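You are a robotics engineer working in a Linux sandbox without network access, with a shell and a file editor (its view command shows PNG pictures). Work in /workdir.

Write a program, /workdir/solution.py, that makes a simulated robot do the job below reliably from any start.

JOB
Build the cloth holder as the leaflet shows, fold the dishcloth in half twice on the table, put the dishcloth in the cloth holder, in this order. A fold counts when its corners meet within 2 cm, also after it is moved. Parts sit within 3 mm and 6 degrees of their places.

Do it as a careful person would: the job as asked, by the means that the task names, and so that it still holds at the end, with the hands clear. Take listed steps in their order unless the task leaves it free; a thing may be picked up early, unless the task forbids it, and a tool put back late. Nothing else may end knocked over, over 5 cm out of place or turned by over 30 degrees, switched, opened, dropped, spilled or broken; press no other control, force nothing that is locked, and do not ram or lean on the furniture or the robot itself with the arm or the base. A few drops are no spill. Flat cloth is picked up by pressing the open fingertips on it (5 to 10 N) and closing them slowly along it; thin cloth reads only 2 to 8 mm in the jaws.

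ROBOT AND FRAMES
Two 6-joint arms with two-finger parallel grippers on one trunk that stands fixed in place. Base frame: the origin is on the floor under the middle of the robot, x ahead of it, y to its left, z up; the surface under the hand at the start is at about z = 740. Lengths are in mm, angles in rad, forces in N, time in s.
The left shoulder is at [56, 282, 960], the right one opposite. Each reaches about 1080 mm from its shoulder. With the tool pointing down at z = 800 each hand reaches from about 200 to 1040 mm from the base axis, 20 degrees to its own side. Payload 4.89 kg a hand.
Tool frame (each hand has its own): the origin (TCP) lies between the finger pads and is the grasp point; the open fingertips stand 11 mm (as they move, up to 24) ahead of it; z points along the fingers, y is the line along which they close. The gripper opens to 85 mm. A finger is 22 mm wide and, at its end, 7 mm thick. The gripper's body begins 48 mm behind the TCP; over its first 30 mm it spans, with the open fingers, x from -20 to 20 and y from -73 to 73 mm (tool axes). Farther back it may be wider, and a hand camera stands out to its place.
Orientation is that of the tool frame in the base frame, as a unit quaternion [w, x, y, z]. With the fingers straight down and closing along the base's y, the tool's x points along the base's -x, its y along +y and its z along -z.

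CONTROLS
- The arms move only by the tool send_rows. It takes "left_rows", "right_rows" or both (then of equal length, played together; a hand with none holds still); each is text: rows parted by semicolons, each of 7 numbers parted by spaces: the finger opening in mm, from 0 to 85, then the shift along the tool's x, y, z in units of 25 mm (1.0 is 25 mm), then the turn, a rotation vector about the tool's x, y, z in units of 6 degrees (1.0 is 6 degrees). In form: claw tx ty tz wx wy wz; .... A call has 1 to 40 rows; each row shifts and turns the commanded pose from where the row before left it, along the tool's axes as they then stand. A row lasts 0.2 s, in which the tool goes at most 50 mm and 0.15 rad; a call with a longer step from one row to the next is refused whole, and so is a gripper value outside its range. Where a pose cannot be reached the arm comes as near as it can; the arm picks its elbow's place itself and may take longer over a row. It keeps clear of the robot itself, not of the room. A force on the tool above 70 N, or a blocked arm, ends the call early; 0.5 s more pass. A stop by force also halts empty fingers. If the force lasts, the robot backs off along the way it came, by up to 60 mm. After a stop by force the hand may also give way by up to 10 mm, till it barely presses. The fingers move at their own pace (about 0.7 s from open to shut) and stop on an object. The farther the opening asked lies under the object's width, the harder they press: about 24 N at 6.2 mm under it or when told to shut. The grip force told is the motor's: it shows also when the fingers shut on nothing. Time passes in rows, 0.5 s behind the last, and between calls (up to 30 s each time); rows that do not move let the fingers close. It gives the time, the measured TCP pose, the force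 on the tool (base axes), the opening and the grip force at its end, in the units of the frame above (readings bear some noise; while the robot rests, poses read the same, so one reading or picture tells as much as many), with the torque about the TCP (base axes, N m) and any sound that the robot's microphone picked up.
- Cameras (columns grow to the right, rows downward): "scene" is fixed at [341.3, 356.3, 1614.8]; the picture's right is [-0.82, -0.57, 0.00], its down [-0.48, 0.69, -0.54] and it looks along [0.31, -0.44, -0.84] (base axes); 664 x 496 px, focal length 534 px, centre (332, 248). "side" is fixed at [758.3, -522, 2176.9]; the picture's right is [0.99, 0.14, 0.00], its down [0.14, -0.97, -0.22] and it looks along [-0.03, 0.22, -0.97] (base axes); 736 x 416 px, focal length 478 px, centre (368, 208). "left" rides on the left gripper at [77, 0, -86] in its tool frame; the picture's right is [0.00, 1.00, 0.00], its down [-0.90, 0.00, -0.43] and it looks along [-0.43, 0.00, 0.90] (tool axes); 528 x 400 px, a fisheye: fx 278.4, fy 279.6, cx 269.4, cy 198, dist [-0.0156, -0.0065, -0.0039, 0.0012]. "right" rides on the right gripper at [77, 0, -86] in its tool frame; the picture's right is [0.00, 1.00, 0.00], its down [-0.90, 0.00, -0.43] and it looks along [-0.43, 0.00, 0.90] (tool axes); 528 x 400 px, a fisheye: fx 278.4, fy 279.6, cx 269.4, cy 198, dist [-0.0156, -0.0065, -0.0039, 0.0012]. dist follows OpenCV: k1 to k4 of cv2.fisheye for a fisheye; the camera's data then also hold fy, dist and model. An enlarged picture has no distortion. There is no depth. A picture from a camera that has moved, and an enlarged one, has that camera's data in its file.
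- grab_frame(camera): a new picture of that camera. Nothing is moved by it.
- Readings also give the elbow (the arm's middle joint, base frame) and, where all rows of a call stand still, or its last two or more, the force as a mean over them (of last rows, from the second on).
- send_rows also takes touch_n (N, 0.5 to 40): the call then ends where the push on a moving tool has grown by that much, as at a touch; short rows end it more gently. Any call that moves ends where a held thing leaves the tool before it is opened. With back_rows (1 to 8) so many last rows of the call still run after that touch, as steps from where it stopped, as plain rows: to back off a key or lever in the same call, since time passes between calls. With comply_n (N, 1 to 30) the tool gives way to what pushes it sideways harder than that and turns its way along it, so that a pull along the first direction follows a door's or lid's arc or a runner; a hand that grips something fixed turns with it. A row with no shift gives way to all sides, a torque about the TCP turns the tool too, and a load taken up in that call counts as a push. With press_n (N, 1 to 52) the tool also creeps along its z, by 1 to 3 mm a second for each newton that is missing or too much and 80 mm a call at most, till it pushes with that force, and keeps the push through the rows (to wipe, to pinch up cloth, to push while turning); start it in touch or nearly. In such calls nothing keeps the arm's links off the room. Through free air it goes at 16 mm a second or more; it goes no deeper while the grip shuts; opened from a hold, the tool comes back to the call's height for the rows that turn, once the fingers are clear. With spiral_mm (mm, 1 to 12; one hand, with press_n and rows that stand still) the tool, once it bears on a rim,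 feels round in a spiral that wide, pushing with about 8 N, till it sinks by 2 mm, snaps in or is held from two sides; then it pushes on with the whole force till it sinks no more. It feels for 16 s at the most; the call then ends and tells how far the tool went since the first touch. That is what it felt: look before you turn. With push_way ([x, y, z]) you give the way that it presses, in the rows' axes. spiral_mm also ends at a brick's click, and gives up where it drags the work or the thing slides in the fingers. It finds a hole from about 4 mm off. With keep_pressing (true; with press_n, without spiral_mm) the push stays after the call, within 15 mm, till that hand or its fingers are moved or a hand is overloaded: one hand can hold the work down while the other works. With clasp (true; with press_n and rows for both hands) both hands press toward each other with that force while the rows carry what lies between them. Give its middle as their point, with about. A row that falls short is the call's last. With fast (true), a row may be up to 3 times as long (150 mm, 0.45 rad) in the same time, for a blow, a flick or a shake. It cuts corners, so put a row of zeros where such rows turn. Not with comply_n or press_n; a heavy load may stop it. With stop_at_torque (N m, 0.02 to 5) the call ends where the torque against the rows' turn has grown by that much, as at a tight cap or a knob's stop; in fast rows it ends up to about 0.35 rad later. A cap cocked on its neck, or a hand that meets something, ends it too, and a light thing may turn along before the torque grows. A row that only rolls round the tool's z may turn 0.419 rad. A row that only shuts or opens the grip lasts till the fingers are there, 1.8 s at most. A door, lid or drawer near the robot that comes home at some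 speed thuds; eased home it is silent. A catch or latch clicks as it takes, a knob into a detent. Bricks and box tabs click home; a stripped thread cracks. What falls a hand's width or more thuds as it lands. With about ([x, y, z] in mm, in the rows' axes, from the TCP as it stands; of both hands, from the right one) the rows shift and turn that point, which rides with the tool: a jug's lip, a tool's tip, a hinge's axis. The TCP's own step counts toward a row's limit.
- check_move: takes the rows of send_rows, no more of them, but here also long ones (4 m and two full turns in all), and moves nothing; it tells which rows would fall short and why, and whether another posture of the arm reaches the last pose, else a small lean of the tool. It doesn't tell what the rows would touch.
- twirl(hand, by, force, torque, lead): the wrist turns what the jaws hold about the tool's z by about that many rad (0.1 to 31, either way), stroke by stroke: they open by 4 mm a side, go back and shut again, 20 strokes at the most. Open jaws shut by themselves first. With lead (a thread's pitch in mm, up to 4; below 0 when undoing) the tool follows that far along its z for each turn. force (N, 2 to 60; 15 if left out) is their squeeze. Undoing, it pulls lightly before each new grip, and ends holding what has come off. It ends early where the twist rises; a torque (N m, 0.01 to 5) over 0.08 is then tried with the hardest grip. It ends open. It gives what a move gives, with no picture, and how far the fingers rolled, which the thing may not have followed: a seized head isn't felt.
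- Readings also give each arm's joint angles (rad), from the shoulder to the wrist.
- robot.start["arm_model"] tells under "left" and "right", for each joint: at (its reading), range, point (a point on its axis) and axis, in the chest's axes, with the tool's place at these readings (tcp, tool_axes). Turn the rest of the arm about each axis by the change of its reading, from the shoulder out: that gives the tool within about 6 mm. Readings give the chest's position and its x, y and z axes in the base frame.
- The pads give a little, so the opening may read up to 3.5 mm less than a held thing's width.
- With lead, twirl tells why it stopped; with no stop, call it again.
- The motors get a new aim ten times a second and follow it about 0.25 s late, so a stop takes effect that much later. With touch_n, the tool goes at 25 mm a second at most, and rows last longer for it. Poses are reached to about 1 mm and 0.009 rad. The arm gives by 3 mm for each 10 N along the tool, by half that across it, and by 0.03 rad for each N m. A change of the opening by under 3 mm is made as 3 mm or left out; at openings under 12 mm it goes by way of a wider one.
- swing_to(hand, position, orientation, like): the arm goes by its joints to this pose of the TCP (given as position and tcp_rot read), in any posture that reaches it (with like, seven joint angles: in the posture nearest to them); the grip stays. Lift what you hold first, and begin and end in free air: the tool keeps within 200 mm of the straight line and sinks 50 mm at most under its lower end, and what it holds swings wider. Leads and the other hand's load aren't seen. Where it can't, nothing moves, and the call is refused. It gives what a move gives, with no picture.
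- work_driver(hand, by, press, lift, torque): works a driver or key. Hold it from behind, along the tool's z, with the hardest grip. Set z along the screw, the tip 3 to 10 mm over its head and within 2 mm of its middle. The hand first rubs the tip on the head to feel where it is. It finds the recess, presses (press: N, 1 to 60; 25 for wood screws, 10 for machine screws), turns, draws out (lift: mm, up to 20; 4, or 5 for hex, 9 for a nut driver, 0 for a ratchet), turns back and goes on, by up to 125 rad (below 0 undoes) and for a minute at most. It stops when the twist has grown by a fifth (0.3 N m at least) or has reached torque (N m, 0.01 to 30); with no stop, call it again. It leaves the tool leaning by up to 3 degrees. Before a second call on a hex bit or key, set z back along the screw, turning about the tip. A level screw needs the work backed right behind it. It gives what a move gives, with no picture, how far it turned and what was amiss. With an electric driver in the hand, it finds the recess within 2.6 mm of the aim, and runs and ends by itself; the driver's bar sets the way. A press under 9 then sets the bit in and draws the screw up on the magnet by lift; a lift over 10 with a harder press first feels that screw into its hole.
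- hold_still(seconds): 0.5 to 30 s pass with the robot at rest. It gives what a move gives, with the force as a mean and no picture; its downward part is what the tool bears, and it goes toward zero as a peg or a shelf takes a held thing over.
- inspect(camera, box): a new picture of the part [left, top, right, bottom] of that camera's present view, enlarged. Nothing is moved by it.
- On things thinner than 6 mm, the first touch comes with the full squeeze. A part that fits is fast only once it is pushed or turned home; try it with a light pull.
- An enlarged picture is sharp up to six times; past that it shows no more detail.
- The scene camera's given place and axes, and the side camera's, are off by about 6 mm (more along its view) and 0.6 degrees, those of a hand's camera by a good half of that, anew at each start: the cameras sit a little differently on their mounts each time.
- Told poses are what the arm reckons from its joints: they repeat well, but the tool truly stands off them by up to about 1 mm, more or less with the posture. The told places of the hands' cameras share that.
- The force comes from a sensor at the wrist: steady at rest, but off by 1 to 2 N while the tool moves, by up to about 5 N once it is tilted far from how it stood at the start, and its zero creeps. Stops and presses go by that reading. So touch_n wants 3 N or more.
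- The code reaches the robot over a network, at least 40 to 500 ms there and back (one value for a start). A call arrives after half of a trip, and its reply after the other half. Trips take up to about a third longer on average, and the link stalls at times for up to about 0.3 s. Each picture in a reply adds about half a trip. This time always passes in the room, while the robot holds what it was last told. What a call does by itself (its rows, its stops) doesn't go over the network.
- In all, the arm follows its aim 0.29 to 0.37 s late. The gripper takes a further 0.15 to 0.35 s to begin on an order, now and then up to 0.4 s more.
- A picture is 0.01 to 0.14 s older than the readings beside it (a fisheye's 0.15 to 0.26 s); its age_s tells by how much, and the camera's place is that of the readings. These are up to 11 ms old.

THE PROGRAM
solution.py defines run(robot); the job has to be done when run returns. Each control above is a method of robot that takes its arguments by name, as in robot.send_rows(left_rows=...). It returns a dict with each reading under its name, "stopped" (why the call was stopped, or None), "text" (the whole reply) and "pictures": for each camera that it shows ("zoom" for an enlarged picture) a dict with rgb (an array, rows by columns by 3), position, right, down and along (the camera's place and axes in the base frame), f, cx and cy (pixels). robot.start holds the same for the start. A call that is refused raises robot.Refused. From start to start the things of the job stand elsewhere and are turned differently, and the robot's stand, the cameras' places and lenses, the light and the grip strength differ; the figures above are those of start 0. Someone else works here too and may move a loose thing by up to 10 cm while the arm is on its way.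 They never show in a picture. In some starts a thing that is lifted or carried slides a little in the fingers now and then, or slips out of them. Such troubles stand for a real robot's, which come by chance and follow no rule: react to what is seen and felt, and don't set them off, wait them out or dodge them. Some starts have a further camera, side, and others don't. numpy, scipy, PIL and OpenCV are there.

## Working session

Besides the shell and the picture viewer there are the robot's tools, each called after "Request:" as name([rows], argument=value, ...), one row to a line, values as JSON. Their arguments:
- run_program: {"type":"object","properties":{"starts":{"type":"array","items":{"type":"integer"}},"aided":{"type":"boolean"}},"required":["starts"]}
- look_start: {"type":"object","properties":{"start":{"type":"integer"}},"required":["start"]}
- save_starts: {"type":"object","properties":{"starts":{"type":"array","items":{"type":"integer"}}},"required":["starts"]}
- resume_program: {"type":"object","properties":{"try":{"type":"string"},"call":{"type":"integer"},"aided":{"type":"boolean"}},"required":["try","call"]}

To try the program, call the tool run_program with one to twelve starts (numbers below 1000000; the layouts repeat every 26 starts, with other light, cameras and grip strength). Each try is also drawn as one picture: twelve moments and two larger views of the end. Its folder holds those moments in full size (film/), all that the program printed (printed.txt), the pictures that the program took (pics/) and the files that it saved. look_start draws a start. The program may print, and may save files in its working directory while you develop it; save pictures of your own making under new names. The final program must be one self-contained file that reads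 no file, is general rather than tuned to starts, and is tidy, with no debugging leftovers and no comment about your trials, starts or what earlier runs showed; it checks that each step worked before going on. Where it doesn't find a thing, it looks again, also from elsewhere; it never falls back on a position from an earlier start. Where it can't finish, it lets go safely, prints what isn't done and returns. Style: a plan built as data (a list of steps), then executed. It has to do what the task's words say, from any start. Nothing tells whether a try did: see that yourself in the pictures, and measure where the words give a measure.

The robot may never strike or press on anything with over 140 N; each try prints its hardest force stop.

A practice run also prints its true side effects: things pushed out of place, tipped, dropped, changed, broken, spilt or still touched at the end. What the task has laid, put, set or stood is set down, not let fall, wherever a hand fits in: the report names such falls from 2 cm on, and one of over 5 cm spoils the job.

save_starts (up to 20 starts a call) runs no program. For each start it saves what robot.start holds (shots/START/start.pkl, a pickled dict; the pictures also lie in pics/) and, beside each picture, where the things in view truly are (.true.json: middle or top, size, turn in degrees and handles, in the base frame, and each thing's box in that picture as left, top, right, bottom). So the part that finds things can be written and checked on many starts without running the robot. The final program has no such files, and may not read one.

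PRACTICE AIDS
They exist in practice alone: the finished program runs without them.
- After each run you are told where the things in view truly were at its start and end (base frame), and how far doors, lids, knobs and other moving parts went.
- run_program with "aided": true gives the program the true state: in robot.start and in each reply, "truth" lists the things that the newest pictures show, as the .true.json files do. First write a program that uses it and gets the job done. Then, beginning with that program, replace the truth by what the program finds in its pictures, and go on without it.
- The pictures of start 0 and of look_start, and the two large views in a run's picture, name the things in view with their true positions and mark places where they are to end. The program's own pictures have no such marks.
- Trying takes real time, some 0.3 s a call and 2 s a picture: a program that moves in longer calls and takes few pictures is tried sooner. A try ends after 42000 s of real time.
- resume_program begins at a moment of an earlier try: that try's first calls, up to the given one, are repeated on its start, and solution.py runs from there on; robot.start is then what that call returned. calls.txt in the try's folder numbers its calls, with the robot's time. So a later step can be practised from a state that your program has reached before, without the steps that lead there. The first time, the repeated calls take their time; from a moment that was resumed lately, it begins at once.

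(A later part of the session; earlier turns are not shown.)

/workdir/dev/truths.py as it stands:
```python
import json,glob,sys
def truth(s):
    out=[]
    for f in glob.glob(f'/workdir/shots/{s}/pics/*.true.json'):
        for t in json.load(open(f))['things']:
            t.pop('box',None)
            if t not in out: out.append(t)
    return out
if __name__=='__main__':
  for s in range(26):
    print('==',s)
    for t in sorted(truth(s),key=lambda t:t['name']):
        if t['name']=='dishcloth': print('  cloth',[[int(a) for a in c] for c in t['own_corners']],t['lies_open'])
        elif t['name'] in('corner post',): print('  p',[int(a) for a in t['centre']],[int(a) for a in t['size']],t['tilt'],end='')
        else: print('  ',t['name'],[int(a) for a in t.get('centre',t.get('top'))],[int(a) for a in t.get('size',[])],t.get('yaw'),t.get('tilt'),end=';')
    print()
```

View /workdir/view/scene0.png

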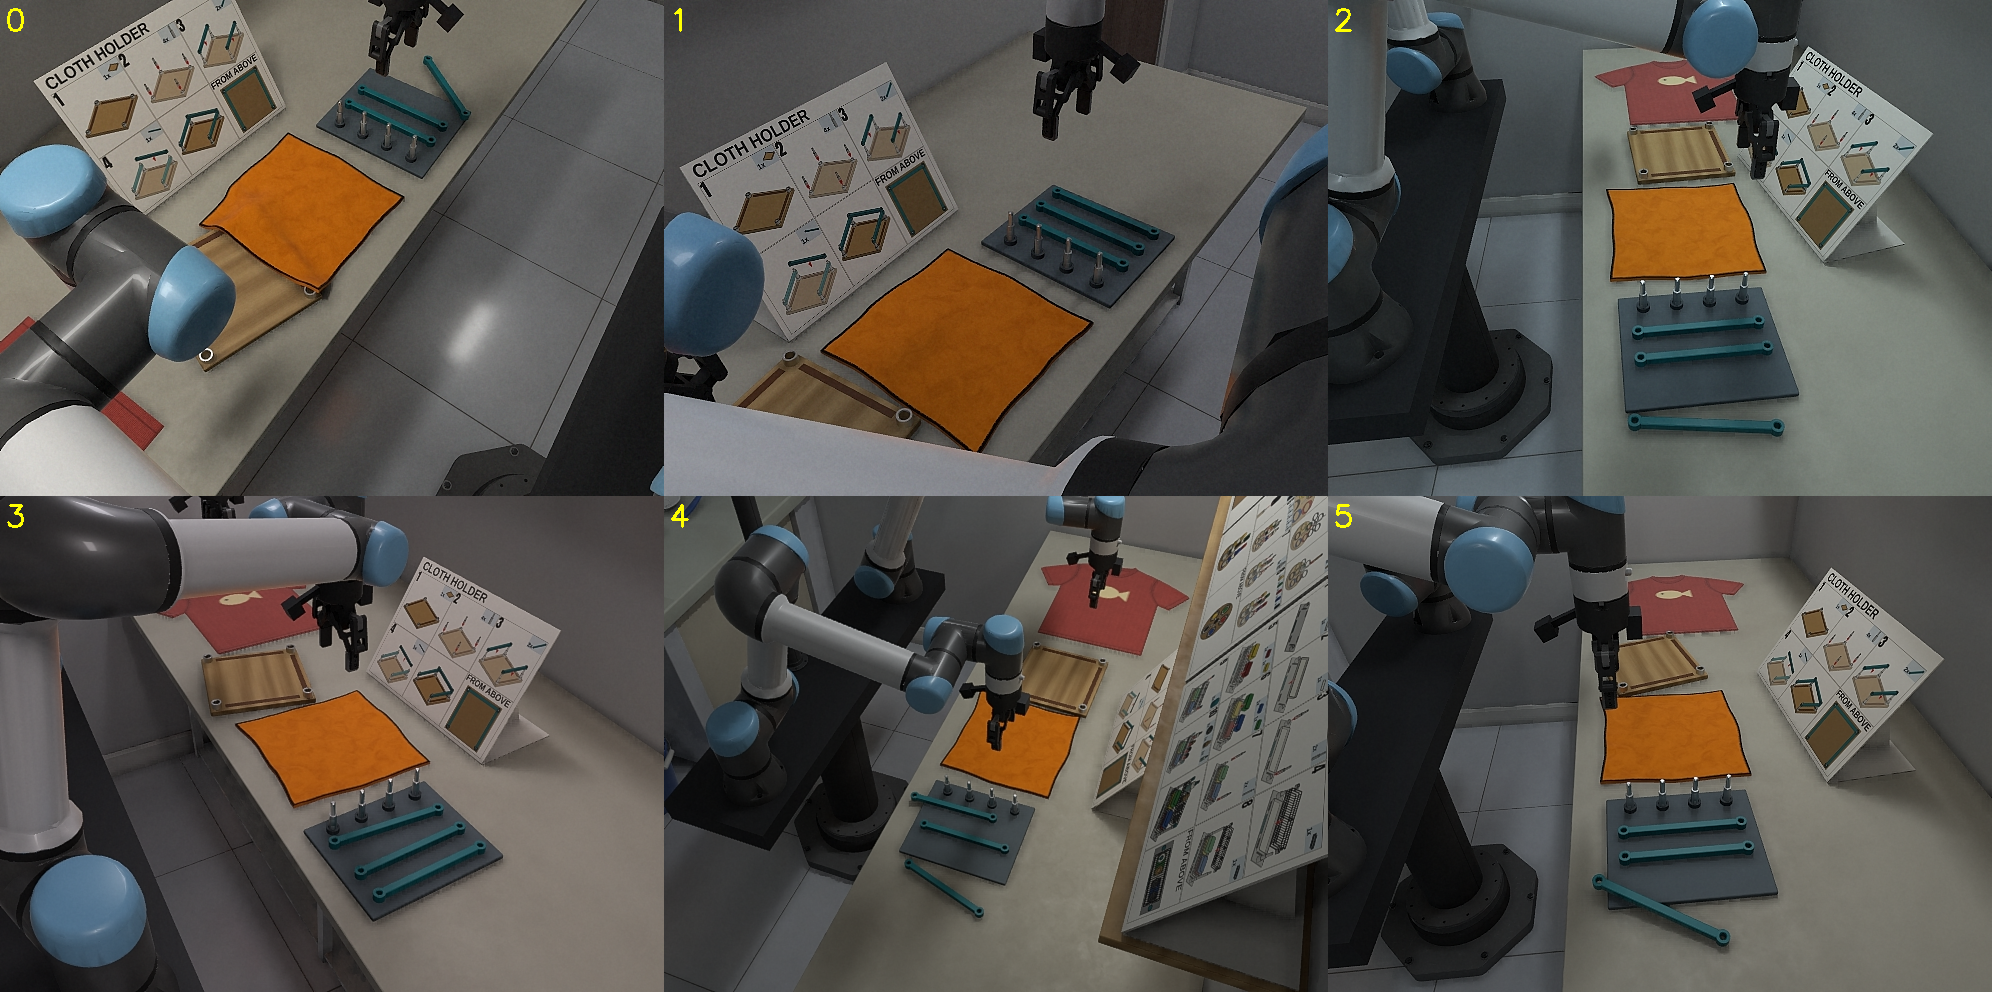

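View /workdir/view/scene6.png

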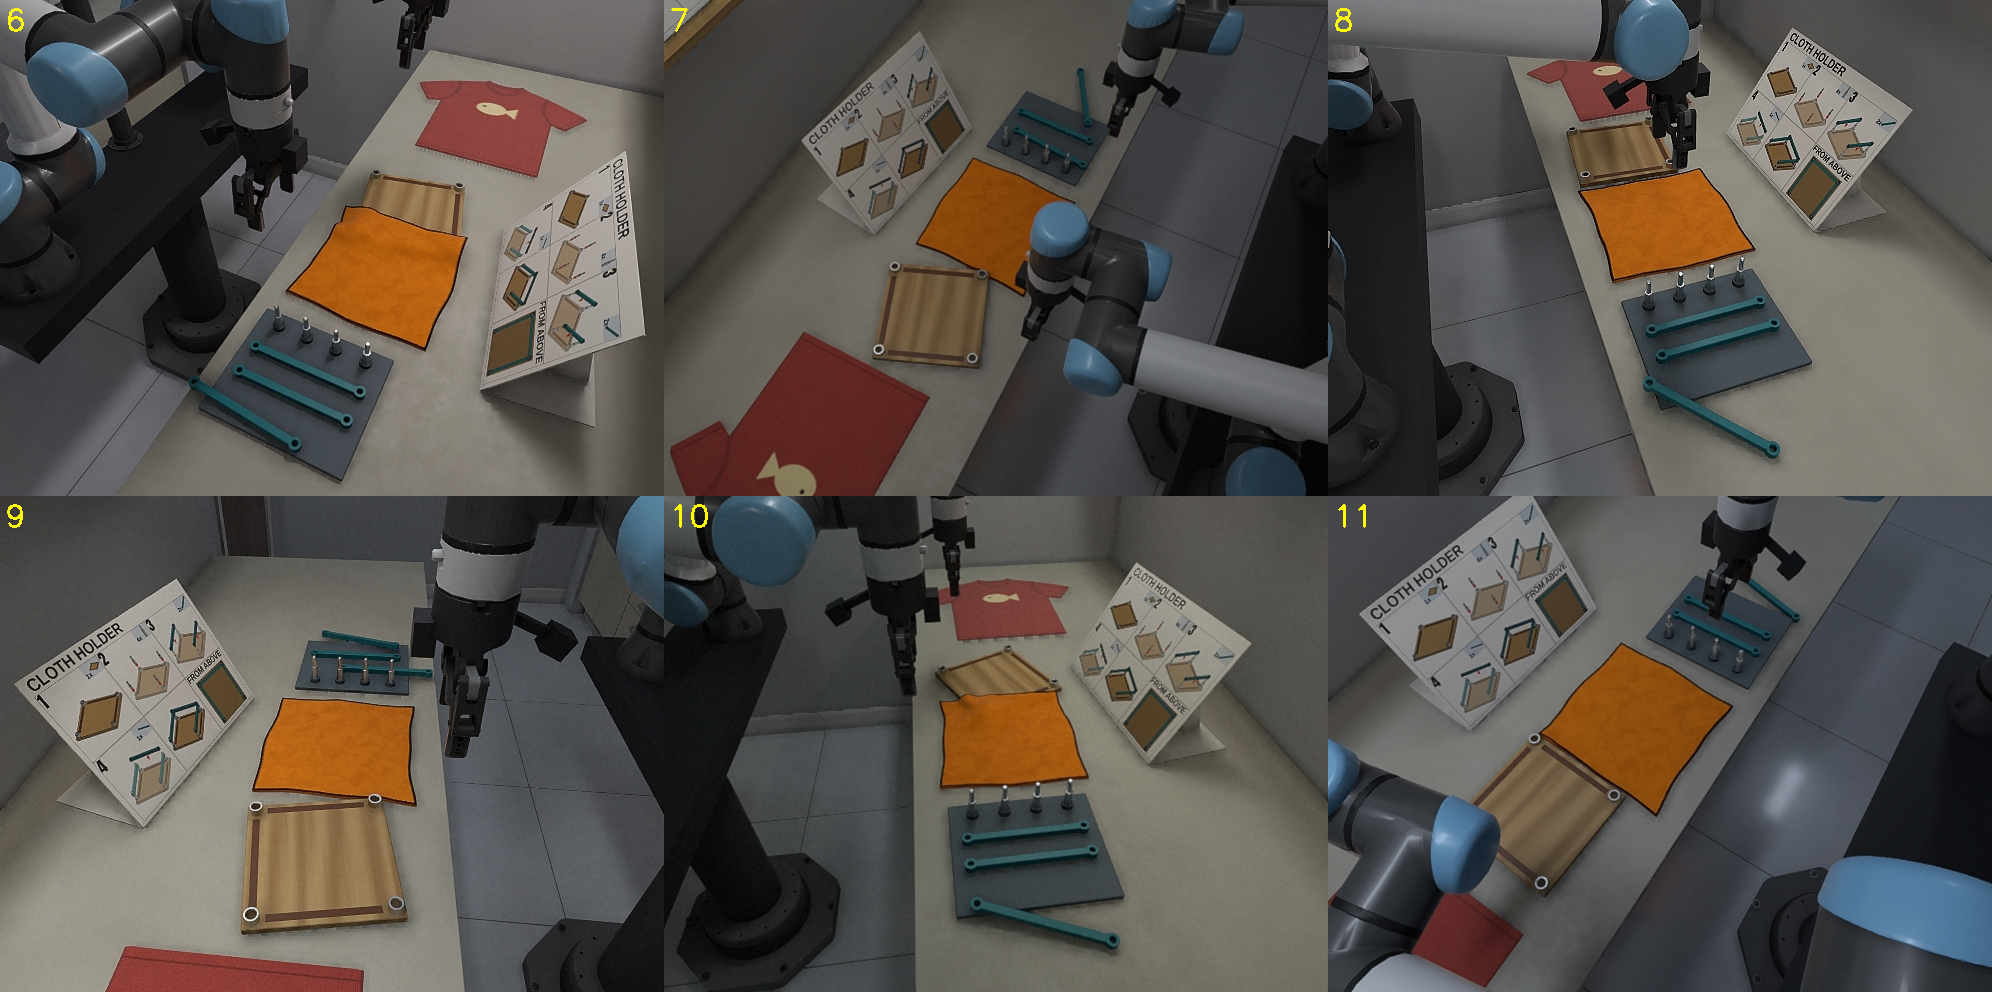

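View /workdir/view/scene18.png

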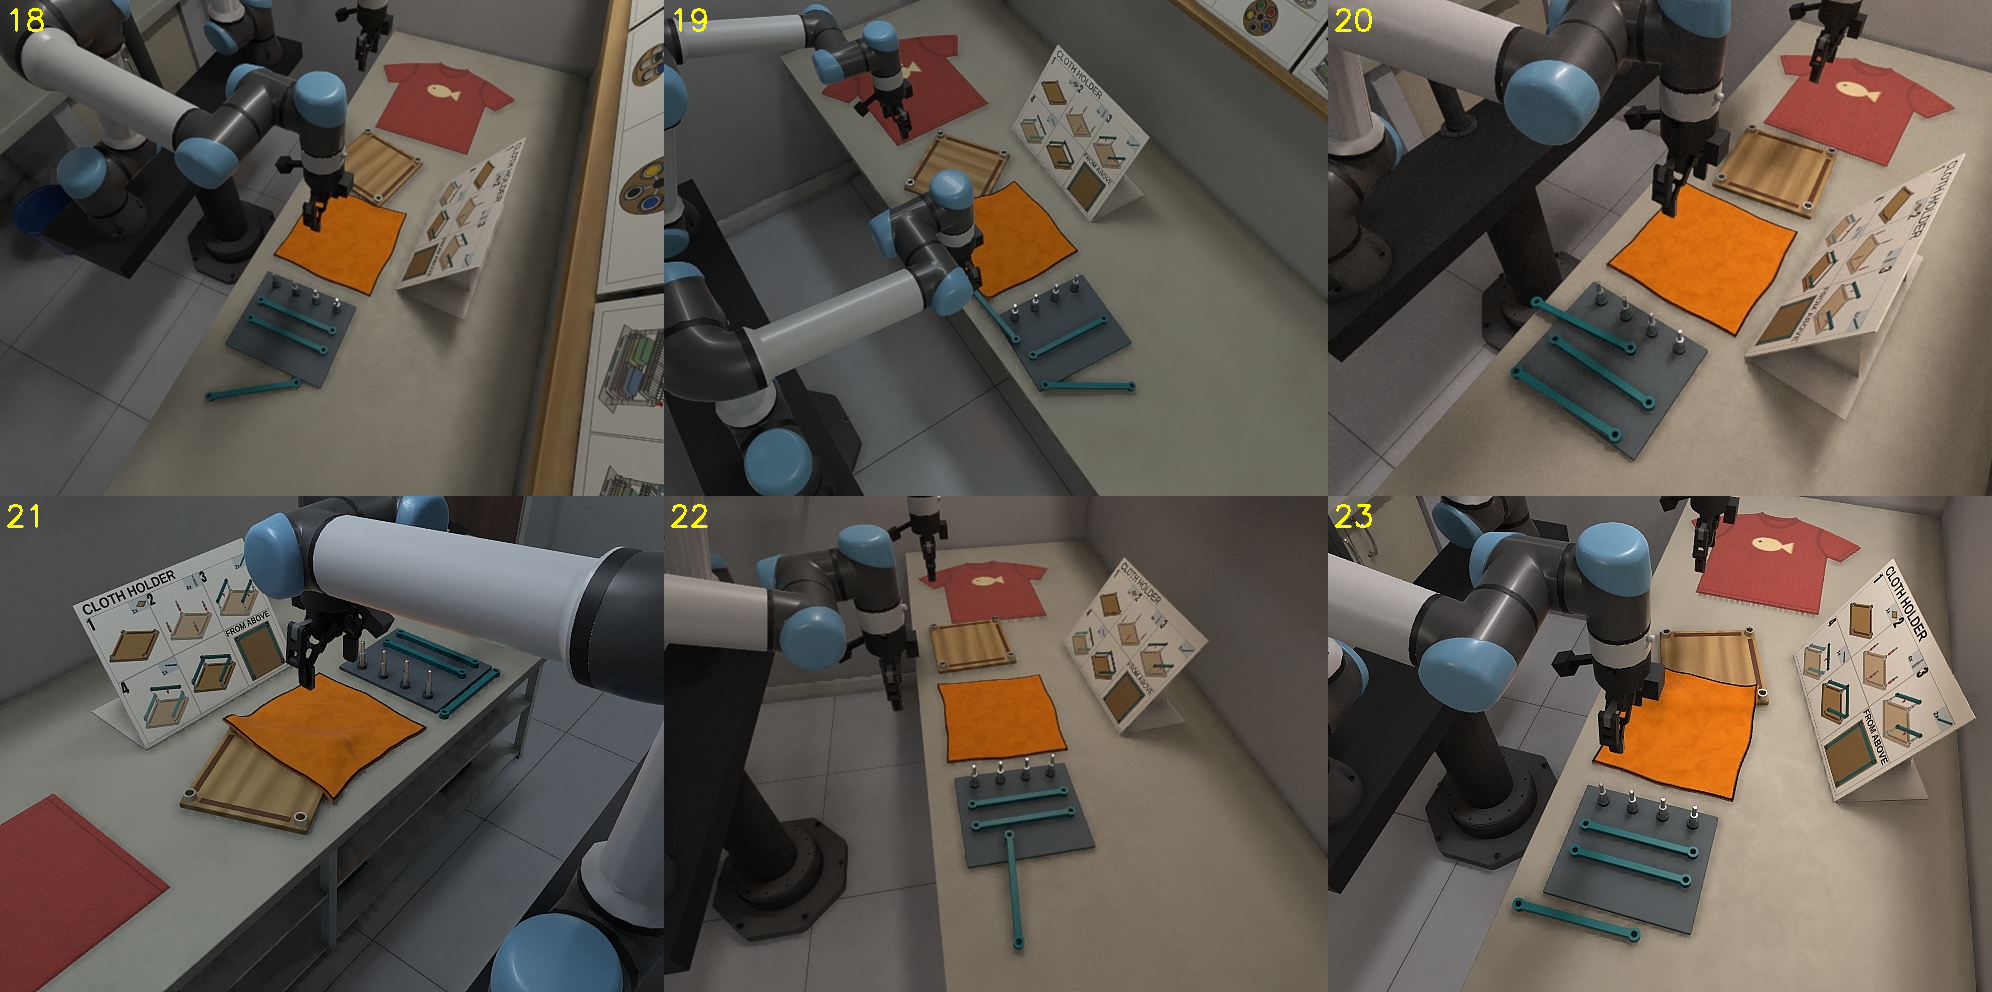

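```bash
cd /workdir; cat > solution.py <<'E'
import numpy as np
def run(robot):
    r=robot.inspect(camera="scene", box=[10,55,300,345]); print(r['text'])
    print({k:(v.shape if k=='rgb' else v) for k,v in r['pictures']['zoom'].items()})
    for b in ([50,150,150,250],[120,115,220,215],[180,75,280,175],[100,220,200,320],[150,180,250,280],[200,140,300,240],[325,195,405,275],[200,380,280,450],[400,215,500,295]):
        robot.inspect(camera="scene", box=b)
    r=robot.inspect(camera="right", box=[200,60,330,260]); print(r['text'])
    print({k:(v.shape if k=='rgb' else v) for k,v in r['pictures']['zoom'].items()})
    r=robot.send_rows(right_rows="85 0 0 1 0 0 0;85 0 0 1 0 0 0;85 0 0 1 0 0 0;85 0 0 1 0 0 0;85 0 0 1 0 0 0;85 0 0 1 0 0 0")
    print(r['text']); print(r.keys(), r['pictures'].keys())
    r=robot.grab_frame(camera='right'); print(r['text']); print(r.keys())
    print(r.get('truth'))
    r=robot.check_move(right_rows="85 0 30 1 0 0 0;85 -30 0 0 0 0 0"); print(r)
    print([a for a in dir(robot) if not a.startswith('_')])
E
```

```text
(no output)
```

Request:
run_program(starts=[1], aided=true)

```text
start 1: the program ran to its end; ended at 8 s after 14 calls; force stops 0; side effects: none; picture: runs/003_start1/film.png
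truly, at the start (base frame, mm): cloth holder middle [753.0, 257.0, 754.0], turned -85.0 degrees; corner post middle [588.0, -252.0, 784.0], turned -92.0 degrees; corner post middle [648.0, -254.0, 784.0], turned -92.0 degrees; corner post middle [708.0, -256.0, 784.0], turned -92.0 degrees; corner post middle [768.0, -258.0, 784.0], turned -92.0 degrees; holder rail middle [673.0, -425.0, 757.0], turned -92.0 degrees; holder rail middle [674.0, -370.0, 757.0], turned -92.0 degrees; holder rail middle [676.0, -315.0, 757.0], turned -92.0 degrees; dishcloth middle [706.0, -31.0, 743.0], its own corners [[551.0, 128.0, 743.0], [548.0, -174.0, 745.0], [852.0, -183.0, 743.0], [854.0, 119.0, 743.0]], 100% lying open; table top [895.0, -40.0, 740.0], turned 90.0 degrees; cloth holder top [753.0, 257.0, 754.0], turned -85.0 degrees; rail board middle [675.0, -340.0, 750.0], turned -92.0 degrees; red t-shirt middle [795.0, 667.0, 742.0], its own corners (two of the hem, then the upper outer ends) [[628.0, 435.0, 742.0], [961.0, 435.0, 742.0], [1047.0, 781.0, 743.0], [542.0, 781.0, 743.0]], the middle of its top edge [795.0, 869.0, 742.0], 100% lying open; cloth holder leaflet middle [1005.0, -75.0, 873.0], turned -90.0 degrees
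truly, at the end (base frame, mm): cloth holder middle [753.0, 257.0, 754.0], turned -85.0 degrees; corner post middle [588.0, -252.0, 784.0], turned -92.0 degrees; corner post middle [648.0, -254.0, 784.0], turned -92.0 degrees; corner post middle [708.0, -256.0, 784.0], turned -92.0 degrees; corner post middle [768.0, -258.0, 784.0], turned -92.0 degrees; holder rail middle [673.0, -425.0, 757.0], turned -92.0 degrees; holder rail middle [674.0, -370.0, 757.0], turned -92.0 degrees; holder rail middle [676.0, -315.0, 757.0], turned -92.0 degrees; dishcloth middle [706.0, -31.0, 743.0], its own corners [[551.0, 128.0, 743.0], [548.0, -174.0, 745.0], [852.0, -183.0, 743.0], [854.0, 119.0, 743.0]], 100% lying open; table top [895.0, -40.0, 740.0], turned 90.0 degrees; cloth holder top [753.0, 257.0, 754.0], turned -85.0 degrees; rail board middle [675.0, -340.0, 750.0], turned -92.0 degrees; cloth holder leaflet middle [1005.0, -75.0, 873.0], turned -90.0 degrees; red t-shirt middle [795.0, 667.0, 742.0], its own corners (two of the hem, then the upper outer ends) [[628.0, 435.0, 742.0], [961.0, 435.0, 742.0], [1047.0, 781.0, 743.0], [542.0, 781.0, 743.0]], the middle of its top edge [795.0, 869.0, 742.0], 100% lying open
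m here)', 'right hand would fall short': 'row 1, 2 (row 1: joint 3 at its end (1 is at the shoulder); short by 236.0 mm and 0.0 rad; no clear posture reaches the last pose from here)', 'truth': [{'name': 'cloth holder', 'centre': [753.0, 257.0, 754.0], 'size': [240.0, 240.0, 28.0], 'yaw': -85.0, 'tilt': 0, 'foot_top_z': [740.0, 768.0]}, {'name': 'corner post', 'centre': [588.0, -252.0, 784.0], 'size': [14.0, 14.0, 68.0], 'yaw': -92.0, 'tilt': 0, 'foot_top_z': [750.0, 818.0]}, {'name': 'corner post', 'centre': [648.0, -254.0, 784.0], 'size': [14.0, 14.0, 68.0], 'yaw': -92.0, 'tilt': 0, 'foot_top_z': [750.0, 818.0]}, {'name': 'corner post', 'centre': [708.0, -256.0, 784.0], 'size': [14.0, 14.0, 68.0], 'yaw': -92.0, 'tilt': 0, 'foot_top_z': [750.0, 818.0]}, {'name': 'corner post', 'centre': [768.0, -258.0, 784.0], 'size': [14.0, 14.0, 68.0], 'yaw': -92.0, 'tilt': 0, 'foot_top_z': [750.0, 818.0]}, {'name': 'holder rail', 'centre': [673.0, -425.0, 757.0], 'size': [21.0, 228.0, 14.0], 'yaw': -92.0, 'tilt': 0, 'foot_top_z': [750.0, 764.0]}, {'name': 'holder rail', 'centre': [674.0, -370.0, 757.0], 'size': [21.0, 228.0, 14.0], 'yaw': -92.0, 'tilt': 0, 'foot_top_z': [750.0, 764.0]}, {'name': 'holder rail', 'centre': [676.0, -315.0, 757.0], 'size': [21.0, 228.0, 14.0], 'yaw': -92.0, 'tilt': 0, 'foot_top_z': [750.0, 764.0]}, {'name': 'dishcloth', 'centre': [706.0, -31.0, 743.0], 'corners': [[551.0, 128.0, 743.0], [548.0, -174.0, 745.0], [852.0, -183.0, 743.0], [854.0, 119.0, 743.0]], 'top_z': 746.0, 'own_corners': [[551.0, 128.0, 743.0], [548.0, -174.0, 745.0], [852.0, -183.0, 743.0], [854.0, 119.0, 743.0]], 'lies_open': 1.0}, {'name': 'table', 'top': [895.0, -40.0, 740.0], 'size': [2100.0, 780.0], 'yaw': 90.0}, {'name': 'cloth holder', 'top': [753.0, 257.0, 754.0], 'size': [188.0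, 220.0], 'yaw': -85.0}, {'name': 'rail board', 'centre': [675.0, -340.0, 750.0], 'size': [230.0, 270.0, 20.0], 'yaw': -92.0, 'tilt': 0, 'foot_top_z': [740.0, 760.0]}, {'name': 'cloth holder leaflet', 'centre': [1005.0, -75.0, 873.0], 'size': [420.0, 193.0, 265.0], 'yaw': -90.0, 'tilt': 0, 'foot_top_z': [740.0, 1005.0]}, {'name': 'red t-shirt', 'centre': [795.0, 667.0, 742.0], 'corners': [[542.0, 781.0, 743.0], [628.0, 435.0, 742.0], [961.0, 435.0, 742.0], [1047.0, 781.0, 743.0]], 'top_z': 748.0, 'own_corners': [[628.0, 435.0, 742.0], [961.0, 435.0, 742.0], [1047.0, 781.0, 743.0], [542.0, 781.0, 743.0]], 'lies_open': 1.0, 'neck': [795.0, 869.0, 742.0]}], 'pictures': {}}
['Refused', 'start']
```

```bash
cd /workdir; ls -R runs/003_start1; cut -c1-600 runs/003_start1/printed.txt; cat runs/003_start1/calls.txt
```

```text
runs/003_start1:
calls.txt
film
film.png
pics
printed.txt
solution.py

runs/003_start1/film:
00_0s.png
01_0s.png
02_0s.png
03_5s.png
04_5s.png
05_5s.png
06_5s.png
07_5s.png
08_5s.png
09_8s.png
10_8s.png
11_8s.png

runs/003_start1/pics:
000_left.json
000_left.png
000_right.json
000_right.png
000_scene.json
000_scene.png
000_side.json
000_side.png
001_zoom.json
001_zoom.png
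002_zoom.json
002_zoom.png
003_zoom.json
003_zoom.png
004_zoom.json
004_zoom.png
005_zoom.json
005_zoom.png
006_zoom.json
006_zoom.png
007_zoom.json
007_zoom.png
008_zoom.json
008_zoom.png
009_zoom.json
009_zoom.png
010_zoom.json
010_zoom.png
011_zoom.json
011_zoom.png
014_right.json
014_right.png
1.71 times; it has an f, cx and cy of its own
{'position': array([ 228. ,  513.9, 1520.1]), 'right': array([-0.8162, -0.5777,  0.    ]), 'down': array([-0.3708,  0.5239, -0.7669]), 'along': array([ 0.443 , -0.6259, -0.6418]), 'f': 1165.4, 'cx': 567.8, 'cy': 330.1, 'age_s': 0.105, 'rgb': (496, 664, 3)}
2.41 times; it has an f, cx and cy of its own
{'position': array([ 587.3, -246.9, 1123.6]), 'right': array([-8.e-04,  1.e+00, -3.e-04]), 'down': array([9.025e-01, 8.000e-04, 4.305e-01]), 'along': array([ 4.305e-01,  1.000e-04, -9.025e-01]), 'f': 672.1, 'cx': 276.2, 'cy': 372.7, 'age_s': 0.224, 'rgb': (528, 528, 3)}
time_s: 7.4
left_position: [666.3, 416.8, 1012.6]
left_tcp_rot: [0.0, -0.001, 1.0, 0.0]
left_wrist_force: [-0.1, -0.3, 0.2]
left_ft_torque: [0.05, -0.02, 0.01]
left_width: 85.2
left_finger_force: 0.0
left_joint angles: [-0.218, 0.278, 0.0, 1.588, 1.866, 1.571, -0.216]
left_elbow: [174.9, 437.8, 1368.9]
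right_position: [662.9, -247.4, 887.8]
right_tcp_rot: [0.0, 0.0, 1.0, 0.0]
right_wrist_force: [0.6, 0.0, 0.2]
right_ft_torque: [0.0, 0.08, 0.01]
right_width: 85.2
right_finger_force: 0.1
right_joint angles: [0.063, 0.447, 0.0, 1.698, 2.147, 1.571, 0.063]
right_elbow: [242.9, -401.0, 1343.0]
right joints allow a turn about the tool's z of: [2.967, -2.967]
chest position: [-0.1, 0.1, 959.8]
chest axes: [[1.0, 0.0, 0.0], [0.0, 1.0, 0.0], [0.0, 0.0, 1.0]]
dict_keys(['stopped', 'text', 'time_s', 'left_position', 'left_tcp_rot', 'left_wrist_force', 'left_ft_torque', 'left_width', 'left_finger_force', 'left_joint angles', 'left_elbow', 'right_position', 'right_tcp_rot', 'right_wrist_force', 'right_ft_torque', 'right_width', 'right_finger_force', 'right_joint angles', 'right_elbow', "right joints allow a turn about the tool's z of", 'chest position', 'chest axes', 'truth', 'pictures']) dict_keys([])
taken
dict_keys(['stopped', 'text', 'taken', 'truth', 'pictures'])
[{'name': 'cloth holder', 'centre': [753.0, 257.0, 754.0], 'size': [240.0, 240.0, 28.0], 'yaw': -85.0, 'tilt': 0, 'foot_top_z': [740.0, 768.0]}, {'name': 'corner post', 'centre': [588.0, -252.0, 784.0], 'size': [14.0, 14.0, 68.0], 'yaw': -92.0, 'tilt': 0, 'foot_top_z': [750.0, 818.0]}, {'name': 'corner post', 'centre': [648.0, -254.0, 784.0], 'size': [14.0, 14.0, 68.0], 'yaw': -92.0, 'tilt': 0, 'foot_top_z': [750.0, 818.0]}, {'name': 'corner post', 'centre': [708.0, -256.0, 784.0], 'size': [14.0, 14.0, 68.0], 'yaw': -92.0, 'tilt': 0, 'foot_top_z': [750.0, 818.0]}, {'name': 'corner post', 'cent
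{'stopped': None, 'text': 'right hand would fall short: row 1, 2 (row 1: joint 3 at its end (1 is at the shoulder); short by 236.0 mm and 0.0 rad; no clear posture reaches the last pose from here)', 'right hand would fall short': 'row 1, 2 (row 1: joint 3 at its end (1 is at the shoulder); short by 236.0 mm and 0.0 rad; no clear posture reaches the last pose from here)', 'truth': [{'name': 'cloth holder', 'centre': [753.0, 257.0, 754.0], 'size': [240.0, 240.0, 28.0], 'yaw': -85.0, 'tilt': 0, 'foot_top_z': [740.0, 768.0]}, {'name': 'corner post', 'centre': [588.0, -252.0, 784.0], 'size': [14.0,
['Refused', 'start']
1 0.2 s inspect
2 0.7 s inspect
3 1.2 s inspect
4 1.7 s inspect
5 2.2 s inspect
6 2.6 s inspect
7 3.1 s inspect
8 3.6 s inspect
9 4.1 s inspect
10 4.6 s inspect
11 5.1 s inspect
12 7.4 s send_rows
13 7.7 s grab_frame
14 8.2 s check_move
```

View /workdir/runs/003_start1/film.png

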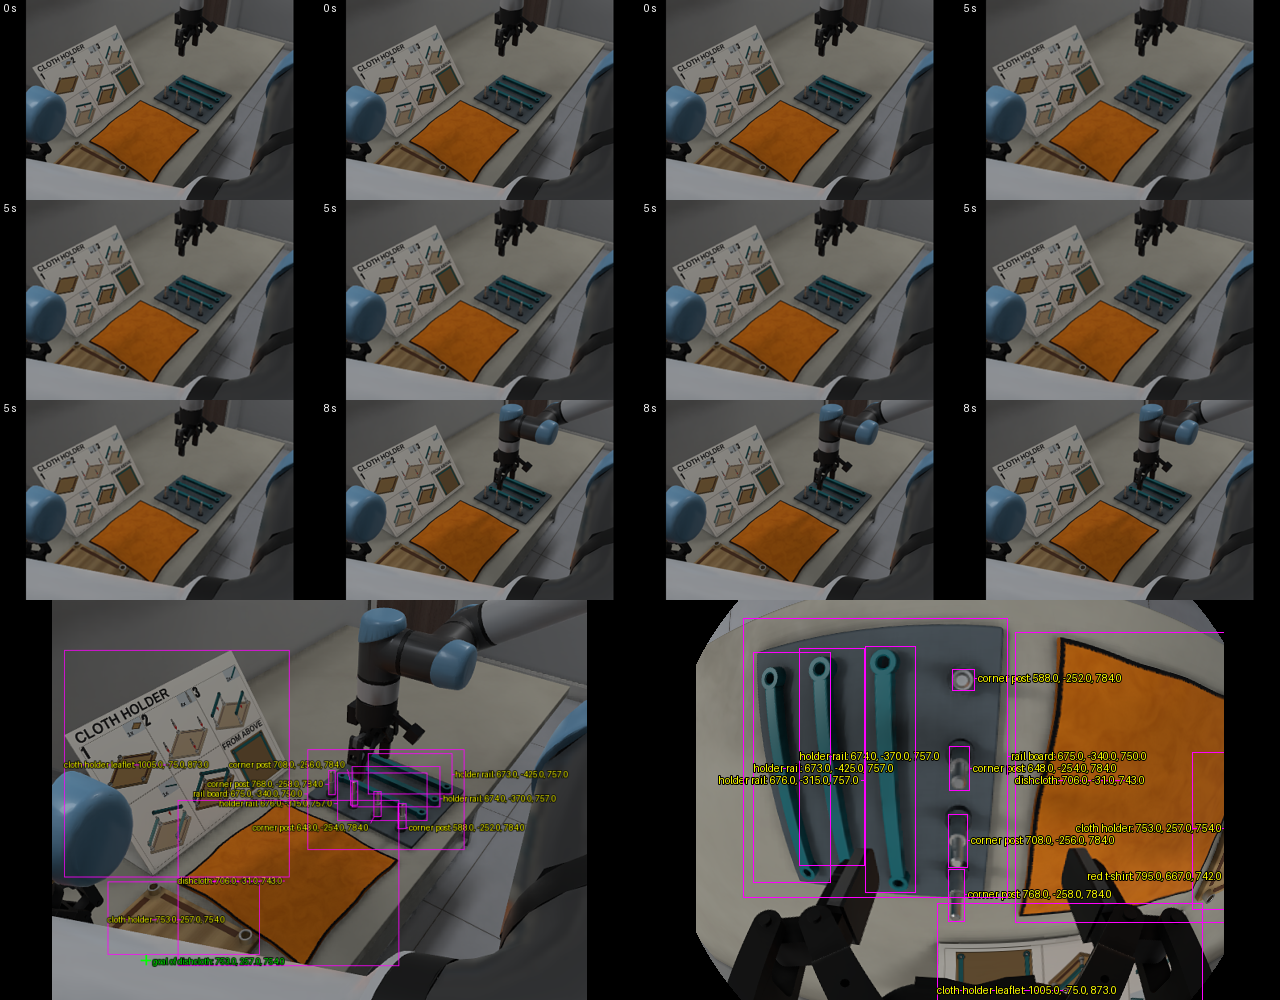

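```bash
cd /workdir; cat > dev/tile.py <<'E'
import sys,cv2,numpy as np,os
def tile(files,out,cols=3,w=None):
    ims=[cv2.imread(f) if isinstance(f,str) else f for f in files]
    if w: ims=[cv2.resize(i,(w,int(i.shape[0]*w/i.shape[1])),interpolation=cv2.INTER_AREA) for i in ims]
    H=max(i.shape[0] for i in ims);W=max(i.shape[1] for i in ims)
    rows=(len(ims)+cols-1)//cols
    o=np.zeros((rows*H,cols*W,3),np.uint8)
    for k,i in enumerate(ims):
        i=i.copy()
        if isinstance(files[k],str): cv2.putText(i,os.path.basename(files[k])[:-4],(3,14),0,.45,(0,255,255),1)
        o[k//cols*H:k//cols*H+i.shape[0],k%cols*W:k%cols*W+i.shape[1]]=i
    cv2.imwrite(out,o)
if __name__=='__main__':
    tile(sys.argv[4:],sys.argv[1],int(sys.argv[2]),int(sys.argv[3]))
E
python3 dev/tile.py view/a.png 3 560 runs/003_start1/pics/00[2-9]_zoom.png runs/003_start1/pics/010_zoom.png
```

```text
(no output)
```

View /workdir/view/a.png

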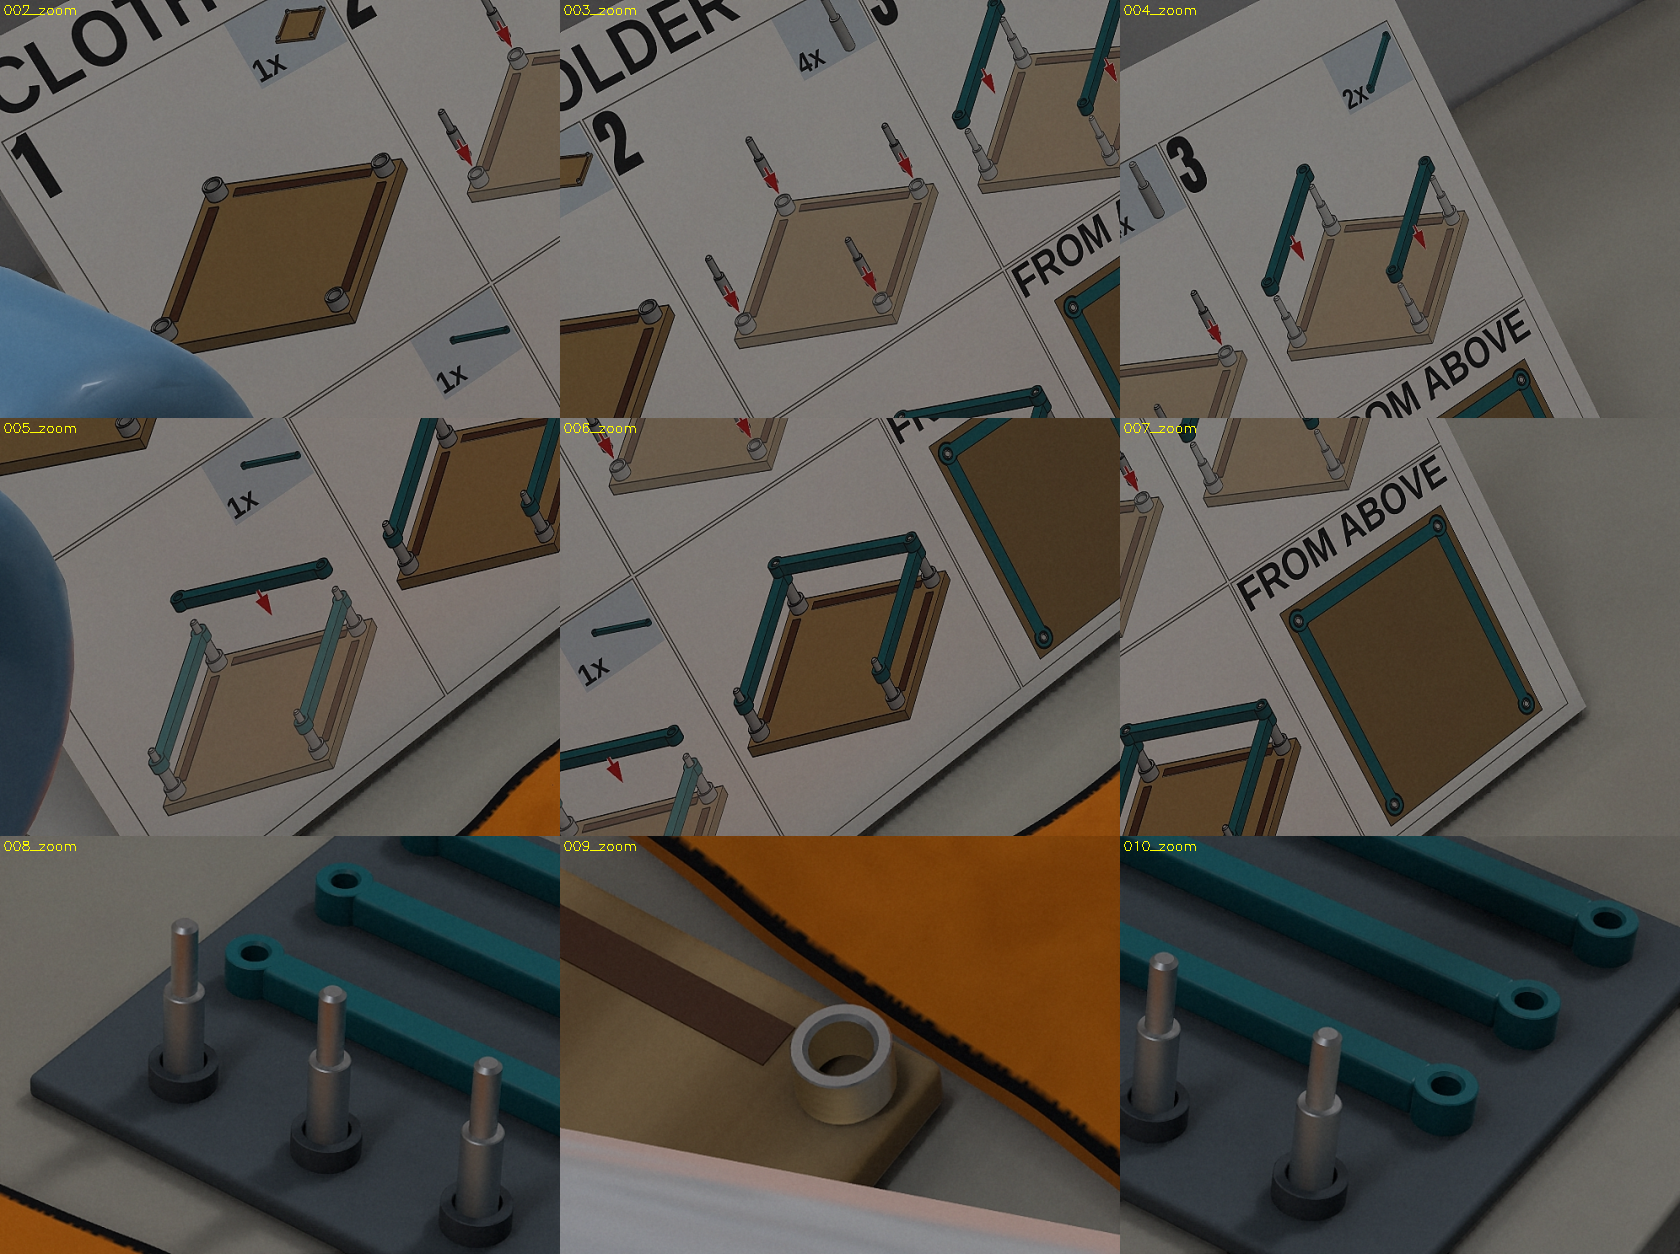

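```bash
cd /workdir
cat > dev/xlib.py <<'E'
import numpy as np, cv2, time, pickle
from scipy.spatial.transform import Rotation as Rot
np.set_printoptions(precision=1, suppress=True, linewidth=200)
DOWN=np.diag([-1.,1.,-1.])
def rz(a): return Rot.from_rotvec([0,0,a]).as_matrix()
def down(yaw=0., lean=0., toward=None):
    R=rz(yaw)@DOWN
    if lean:
        t=yaw if toward is None else toward
        R=Rot.from_rotvec(lean*np.array([np.sin(t),-np.cos(t),0])).as_matrix()@R
    return R
class X:
    def __init__(s,robot):
        s.r=robot; s.s=robot.start
        if 'left_position' not in s.s: s.s=robot.hold_still(seconds=0.5)
        s.claw={h:(85 if s.s[h+'_width']>80 else (0 if s.s[h+'_finger_force']>5 else s.s[h+'_width'])) for h in('left','right')}
    def pose(s,h):
        q=s.s[h+'_tcp_rot']; return np.array(s.s[h+'_position']),Rot.from_quat([*q[1:],q[0]]).as_matrix()
    def text(s,h,poses):
        p,R=s.pose(h); out=[]
        for q,Q,c in poses:
            out.append(' '.join('%.5f'%v for v in [c,*(R.T@(q-p)/25),*(Rot.from_matrix(R.T@Q).as_rotvec()/np.radians(6))])); p,R=q,Q
        s.claw[h]=poses[-1][2]
        return ';'.join(out)
    def send(s,tr,**k):
        n=len(next(iter(tr.values())))
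        for i in range(0,n,40):
            s.s=s.r.send_rows(**{h+'_rows':s.text(h,t[i:i+40]) for h,t in tr.items()},**k)
            if s.s['stopped']: print('  stopped:',s.s['stopped']); break
        return s.s
    def line(s,a,b,n,c):
        w=Rot.from_matrix(a[1].T@b[1]).as_rotvec()
        return [(a[0]+(b[0]-a[0])*t,a[1]@Rot.from_rotvec(w*t).as_matrix(),c) for t in np.arange(1,n+1)/n]
    def steps(s,a,b,step): return int(max(1,np.ceil(np.linalg.norm(b[0]-a[0])/step),np.ceil(Rot.from_matrix(a[1].T@b[1]).magnitude()/0.14)))
    def multi(s,ways,step=40,claw=None,**k):
        cur={h:s.pose(h) for h in ways}; tr={h:[] for h in ways}
        for i in range(len(next(iter(ways.values())))):
            nx={h:(np.array(w[i][0],float),cur[h][1] if w[i][1] is None else w[i][1]) for h,w in ways.items()}
            n=max(s.steps(cur[h],nx[h],step) for h in ways)
            for h in ways: tr[h]+=s.line(cur[h],nx[h],n,s.claw[h] if claw is None else claw)
            cur=nx
        return s.send(tr,**k)
    def go(s,h,p,R=None,**k): return s.multi({h:[(p,R)]},**k)
    def by(s,h,d,**k): return s.go(h,s.pose(h)[0]+d,**k)
    def grip(s,hs,cs,**k):
        if isinstance(hs,str): hs=[hs]
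        return s.send({h:[(*s.pose(h),c) for c in cs] for h in hs},**k)
    def true(s,name): return [t for t in s.s['truth'] if t['name']==name and 'centre' in t]
    def show(s,h,tag=''):
        print(tag,'t',s.s['time_s'],h,s.s[h+'_position'],'F',s.s[h+'_wrist_force'],'w',s.s[h+'_width'],s.s[h+'_finger_force'],[ (k,v) for k,v in s.s.items() if not k.startswith(('left_','right_','chest','left joints','right joints')) and k not in('text','truth','pictures','time_s','stopped','arm_model')])
    def cloth(s,tag=''):
        t=s.true('dishcloth')[0]; print(tag,'cloth',{k:v for k,v in t.items() if k not in('name','corners','box')}); return np.array(t['own_corners'])
    def zoom(s,cam,P,r):
        c=s.cams[cam] if hasattr(s,'cams') and cam in s.cams else None
        if c is None:
            c=s.r.start['pictures'].get(cam) or s.r.grab_frame(camera=cam)['pictures'][cam]
            s.cams={**getattr(s,'cams',{}),cam:c}
        d=np.array(P)-c['position']; z=d@c['along']; u=c['cx']+c['f']*(d@c['right'])/z; v=c['cy']+c['f']*(d@c['down'])/z; q=c['f']*r/z
        H,W=c['rgb'].shape[:2]
        return s.r.inspect(camera=cam,box=[int(max(0,u-q)),int(max(0,v-q*.75)),int(min(W,u+q)),int(min(H,v+q*.75))])
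E
cat > dev/e1.py <<'E'
def run(robot):
    x=X(robot); t0=time.time()
    b=x.true('cloth holder')[0]; a=np.radians(b['yaw']+90); c=np.array(b['centre'])
    x.cloth()
    S=c+rz(a)@[-104,104,0]
    x.go('left',S+[0,0,100],down(0),claw=50); x.show('left')
    robot.grab_frame(camera='left')
    x.go('left',S+[0,0,26],step=15); x.show('left')
    x.grip('left',[0,0]); x.show('left')
    robot.grab_frame(camera='left')
    for i in range(4):
        x.by('left',[0,25,0],step=5); x.show('left'); print(x.true('cloth holder')); x.cloth()
    x.grip('left',[50,50]); x.by('left',[0,0,150])
    print(time.time()-t0)
    import os; print(os.getcwd(), os.cpu_count())
E
cat dev/xlib.py dev/e1.py > solution.py
```

```text
(no output)
```

Request:
run_program(starts=[21], aided=true)

```text
start 21: the program ran to its end; ended at 16 s after 11 calls; force stops 0; side effects: none; picture: runs/004_start21/film.png
truly, at the start (base frame, mm): cloth holder middle [696.0, 200.0, 754.0], turned -66.0 degrees; corner post middle [605.0, -205.0, 784.0], turned -90.0 degrees; corner post middle [665.0, -205.0, 784.0], turned -90.0 degrees; corner post middle [725.0, -205.0, 784.0], turned -90.0 degrees; corner post middle [785.0, -205.0, 784.0], turned -90.0 degrees; holder rail middle [695.0, -375.0, 757.0], turned -90.0 degrees; holder rail middle [695.0, -320.0, 757.0], turned -90.0 degrees; holder rail middle [543.0, -283.0, 747.0], turned -1.0 degrees; dishcloth middle [706.0, 20.0, 749.0], its own corners [[553.0, 174.0, 748.0], [548.0, -118.0, 745.0], [850.0, -131.0, 743.0], [852.0, 162.0, 779.0]], 100% lying open; table top [895.0, 10.0, 740.0], turned 90.0 degrees; cloth holder top [696.0, 200.0, 754.0], turned -66.0 degrees; rail board middle [695.0, -290.0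, 750.0], turned -90.0 degrees
truly, at the end (base frame, mm): cloth holder middle [684.0, 272.0, 754.0], turned -78.0 degrees; corner post middle [605.0, -205.0, 784.0], turned -90.0 degrees; corner post middle [665.0, -205.0, 784.0], turned -90.0 degrees; corner post middle [725.0, -205.0, 784.0], turned -90.0 degrees; corner post middle [785.0, -205.0, 784.0], turned -90.0 degrees; holder rail middle [695.0, -375.0, 757.0], turned -90.0 degrees; holder rail middle [695.0, -320.0, 757.0], turned -90.0 degrees; holder rail middle [543.0, -283.0, 747.0], turned -1.0 degrees; dishcloth middle [688.0, 59.0, 748.0], its own corners [[537.0, 210.0, 743.0], [533.0, -85.0, 745.0], [837.0, -89.0, 743.0], [827.0, 203.0, 784.0]], 100% lying open; table top [895.0, 10.0, 740.0], turned 90.0 degrees; cloth holder top [684.0, 272.0, 754.0], turned -78.0 degrees; rail board middle [695.0, -290.0, 750.0], turned -90.0 degrees
 cloth {'centre': [706.0, 20.0, 749.0], 'top_z': 779.0, 'own_corners': [[553.0, 174.0, 748.0], [548.0, -118.0, 745.0], [850.0, -131.0, 743.0], [852.0, 162.0, 779.0]], 'lies_open': 1.0}
 t 2.0 left [558.1, 252.6, 853.7] F [-1.4, -0.3, 0.2] w 50.6 0.1 []
 t 4.0 left [558.7, 252.6, 780.4] F [-0.7, -0.7, 0.6] w 50.6 0.2 []
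 t 5.7 left [558.6, 252.9, 780.3] F [-0.9, 0.9, 0.7] w 22.4 27.7 []
 t 7.6 left [558.6, 276.9, 780.4] F [0.6, -3.4, -0.6] w 22.1 27.9 []
[{'name': 'cloth holder', 'centre': [692.0, 213.0, 754.0], 'size': [240.0, 240.0, 28.0], 'yaw': -71.0, 'tilt': 0, 'foot_top_z': [740.0, 768.0]}]
 cloth {'centre': [699.0, 29.0, 749.0], 'top_z': 781.0, 'own_corners': [[549.0, 183.0, 743.0], [543.0, -111.0, 745.0], [845.0, -122.0, 743.0], [843.0, 168.0, 781.0]], 'lies_open': 1.0}
 t 9.3 left [558.4, 301.1, 780.9] F [-0.4, -5.3, 1.5] w 22.1 27.8 []
[{'name': 'cloth holder', 'centre': [688.0, 231.0, 754.0], 'size': [240.0, 240.0, 28.0], 'yaw': -73.0, 'tilt': 0, 'foot_top_z': [740.0, 768.0]}]
 cloth {'centre': [694.0, 41.0, 749.0], 'top_z': 783.0, 'own_corners': [[543.0, 195.0, 743.0], [537.0, -100.0, 745.0], [840.0, -110.0, 743.0], [837.0, 180.0, 783.0]], 'lies_open': 1.0}
 t 11.1 left [558.7, 326.4, 780.7] F [0.0, -4.0, 0.3] w 22.1 28.2 []
[{'name': 'cloth holder', 'centre': [686.0, 252.0, 754.0], 'size': [240.0, 240.0, 28.0], 'yaw': -76.0, 'tilt': 0, 'foot_top_z': [740.0, 768.0]}]
 cloth {'centre': [690.0, 55.0, 749.0], 'top_z': 784.0, 'own_corners': [[538.0, 207.0, 743.0], [533.0, -86.0, 745.0], [837.0, -95.0, 743.0], [832.0, 196.0, 784.0]], 'lies_open': 1.0}
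 t 12.8 left [558.6, 351.4, 780.9] F [-1.7, -3.8, -0.4] w 22.4 27.6 []
[{'name': 'cloth holder', 'centre': [684.0, 272.0, 754.0], 'size': [240.0, 240.0, 28.0], 'yaw': -78.0, 'tilt': 0, 'foot_top_z': [740.0, 768.0]}]
 cloth {'centre': [688.0, 59.0, 748.0], 'top_z': 784.0, 'own_corners': [[537.0, 210.0, 743.0], [533.0, -85.0, 745.0], [837.0, -89.0, 743.0], [827.0, 203.0, 784.0]], 'lies_open': 1.0}
33.84692883491516
/workdir/runs/004_start21 2
```

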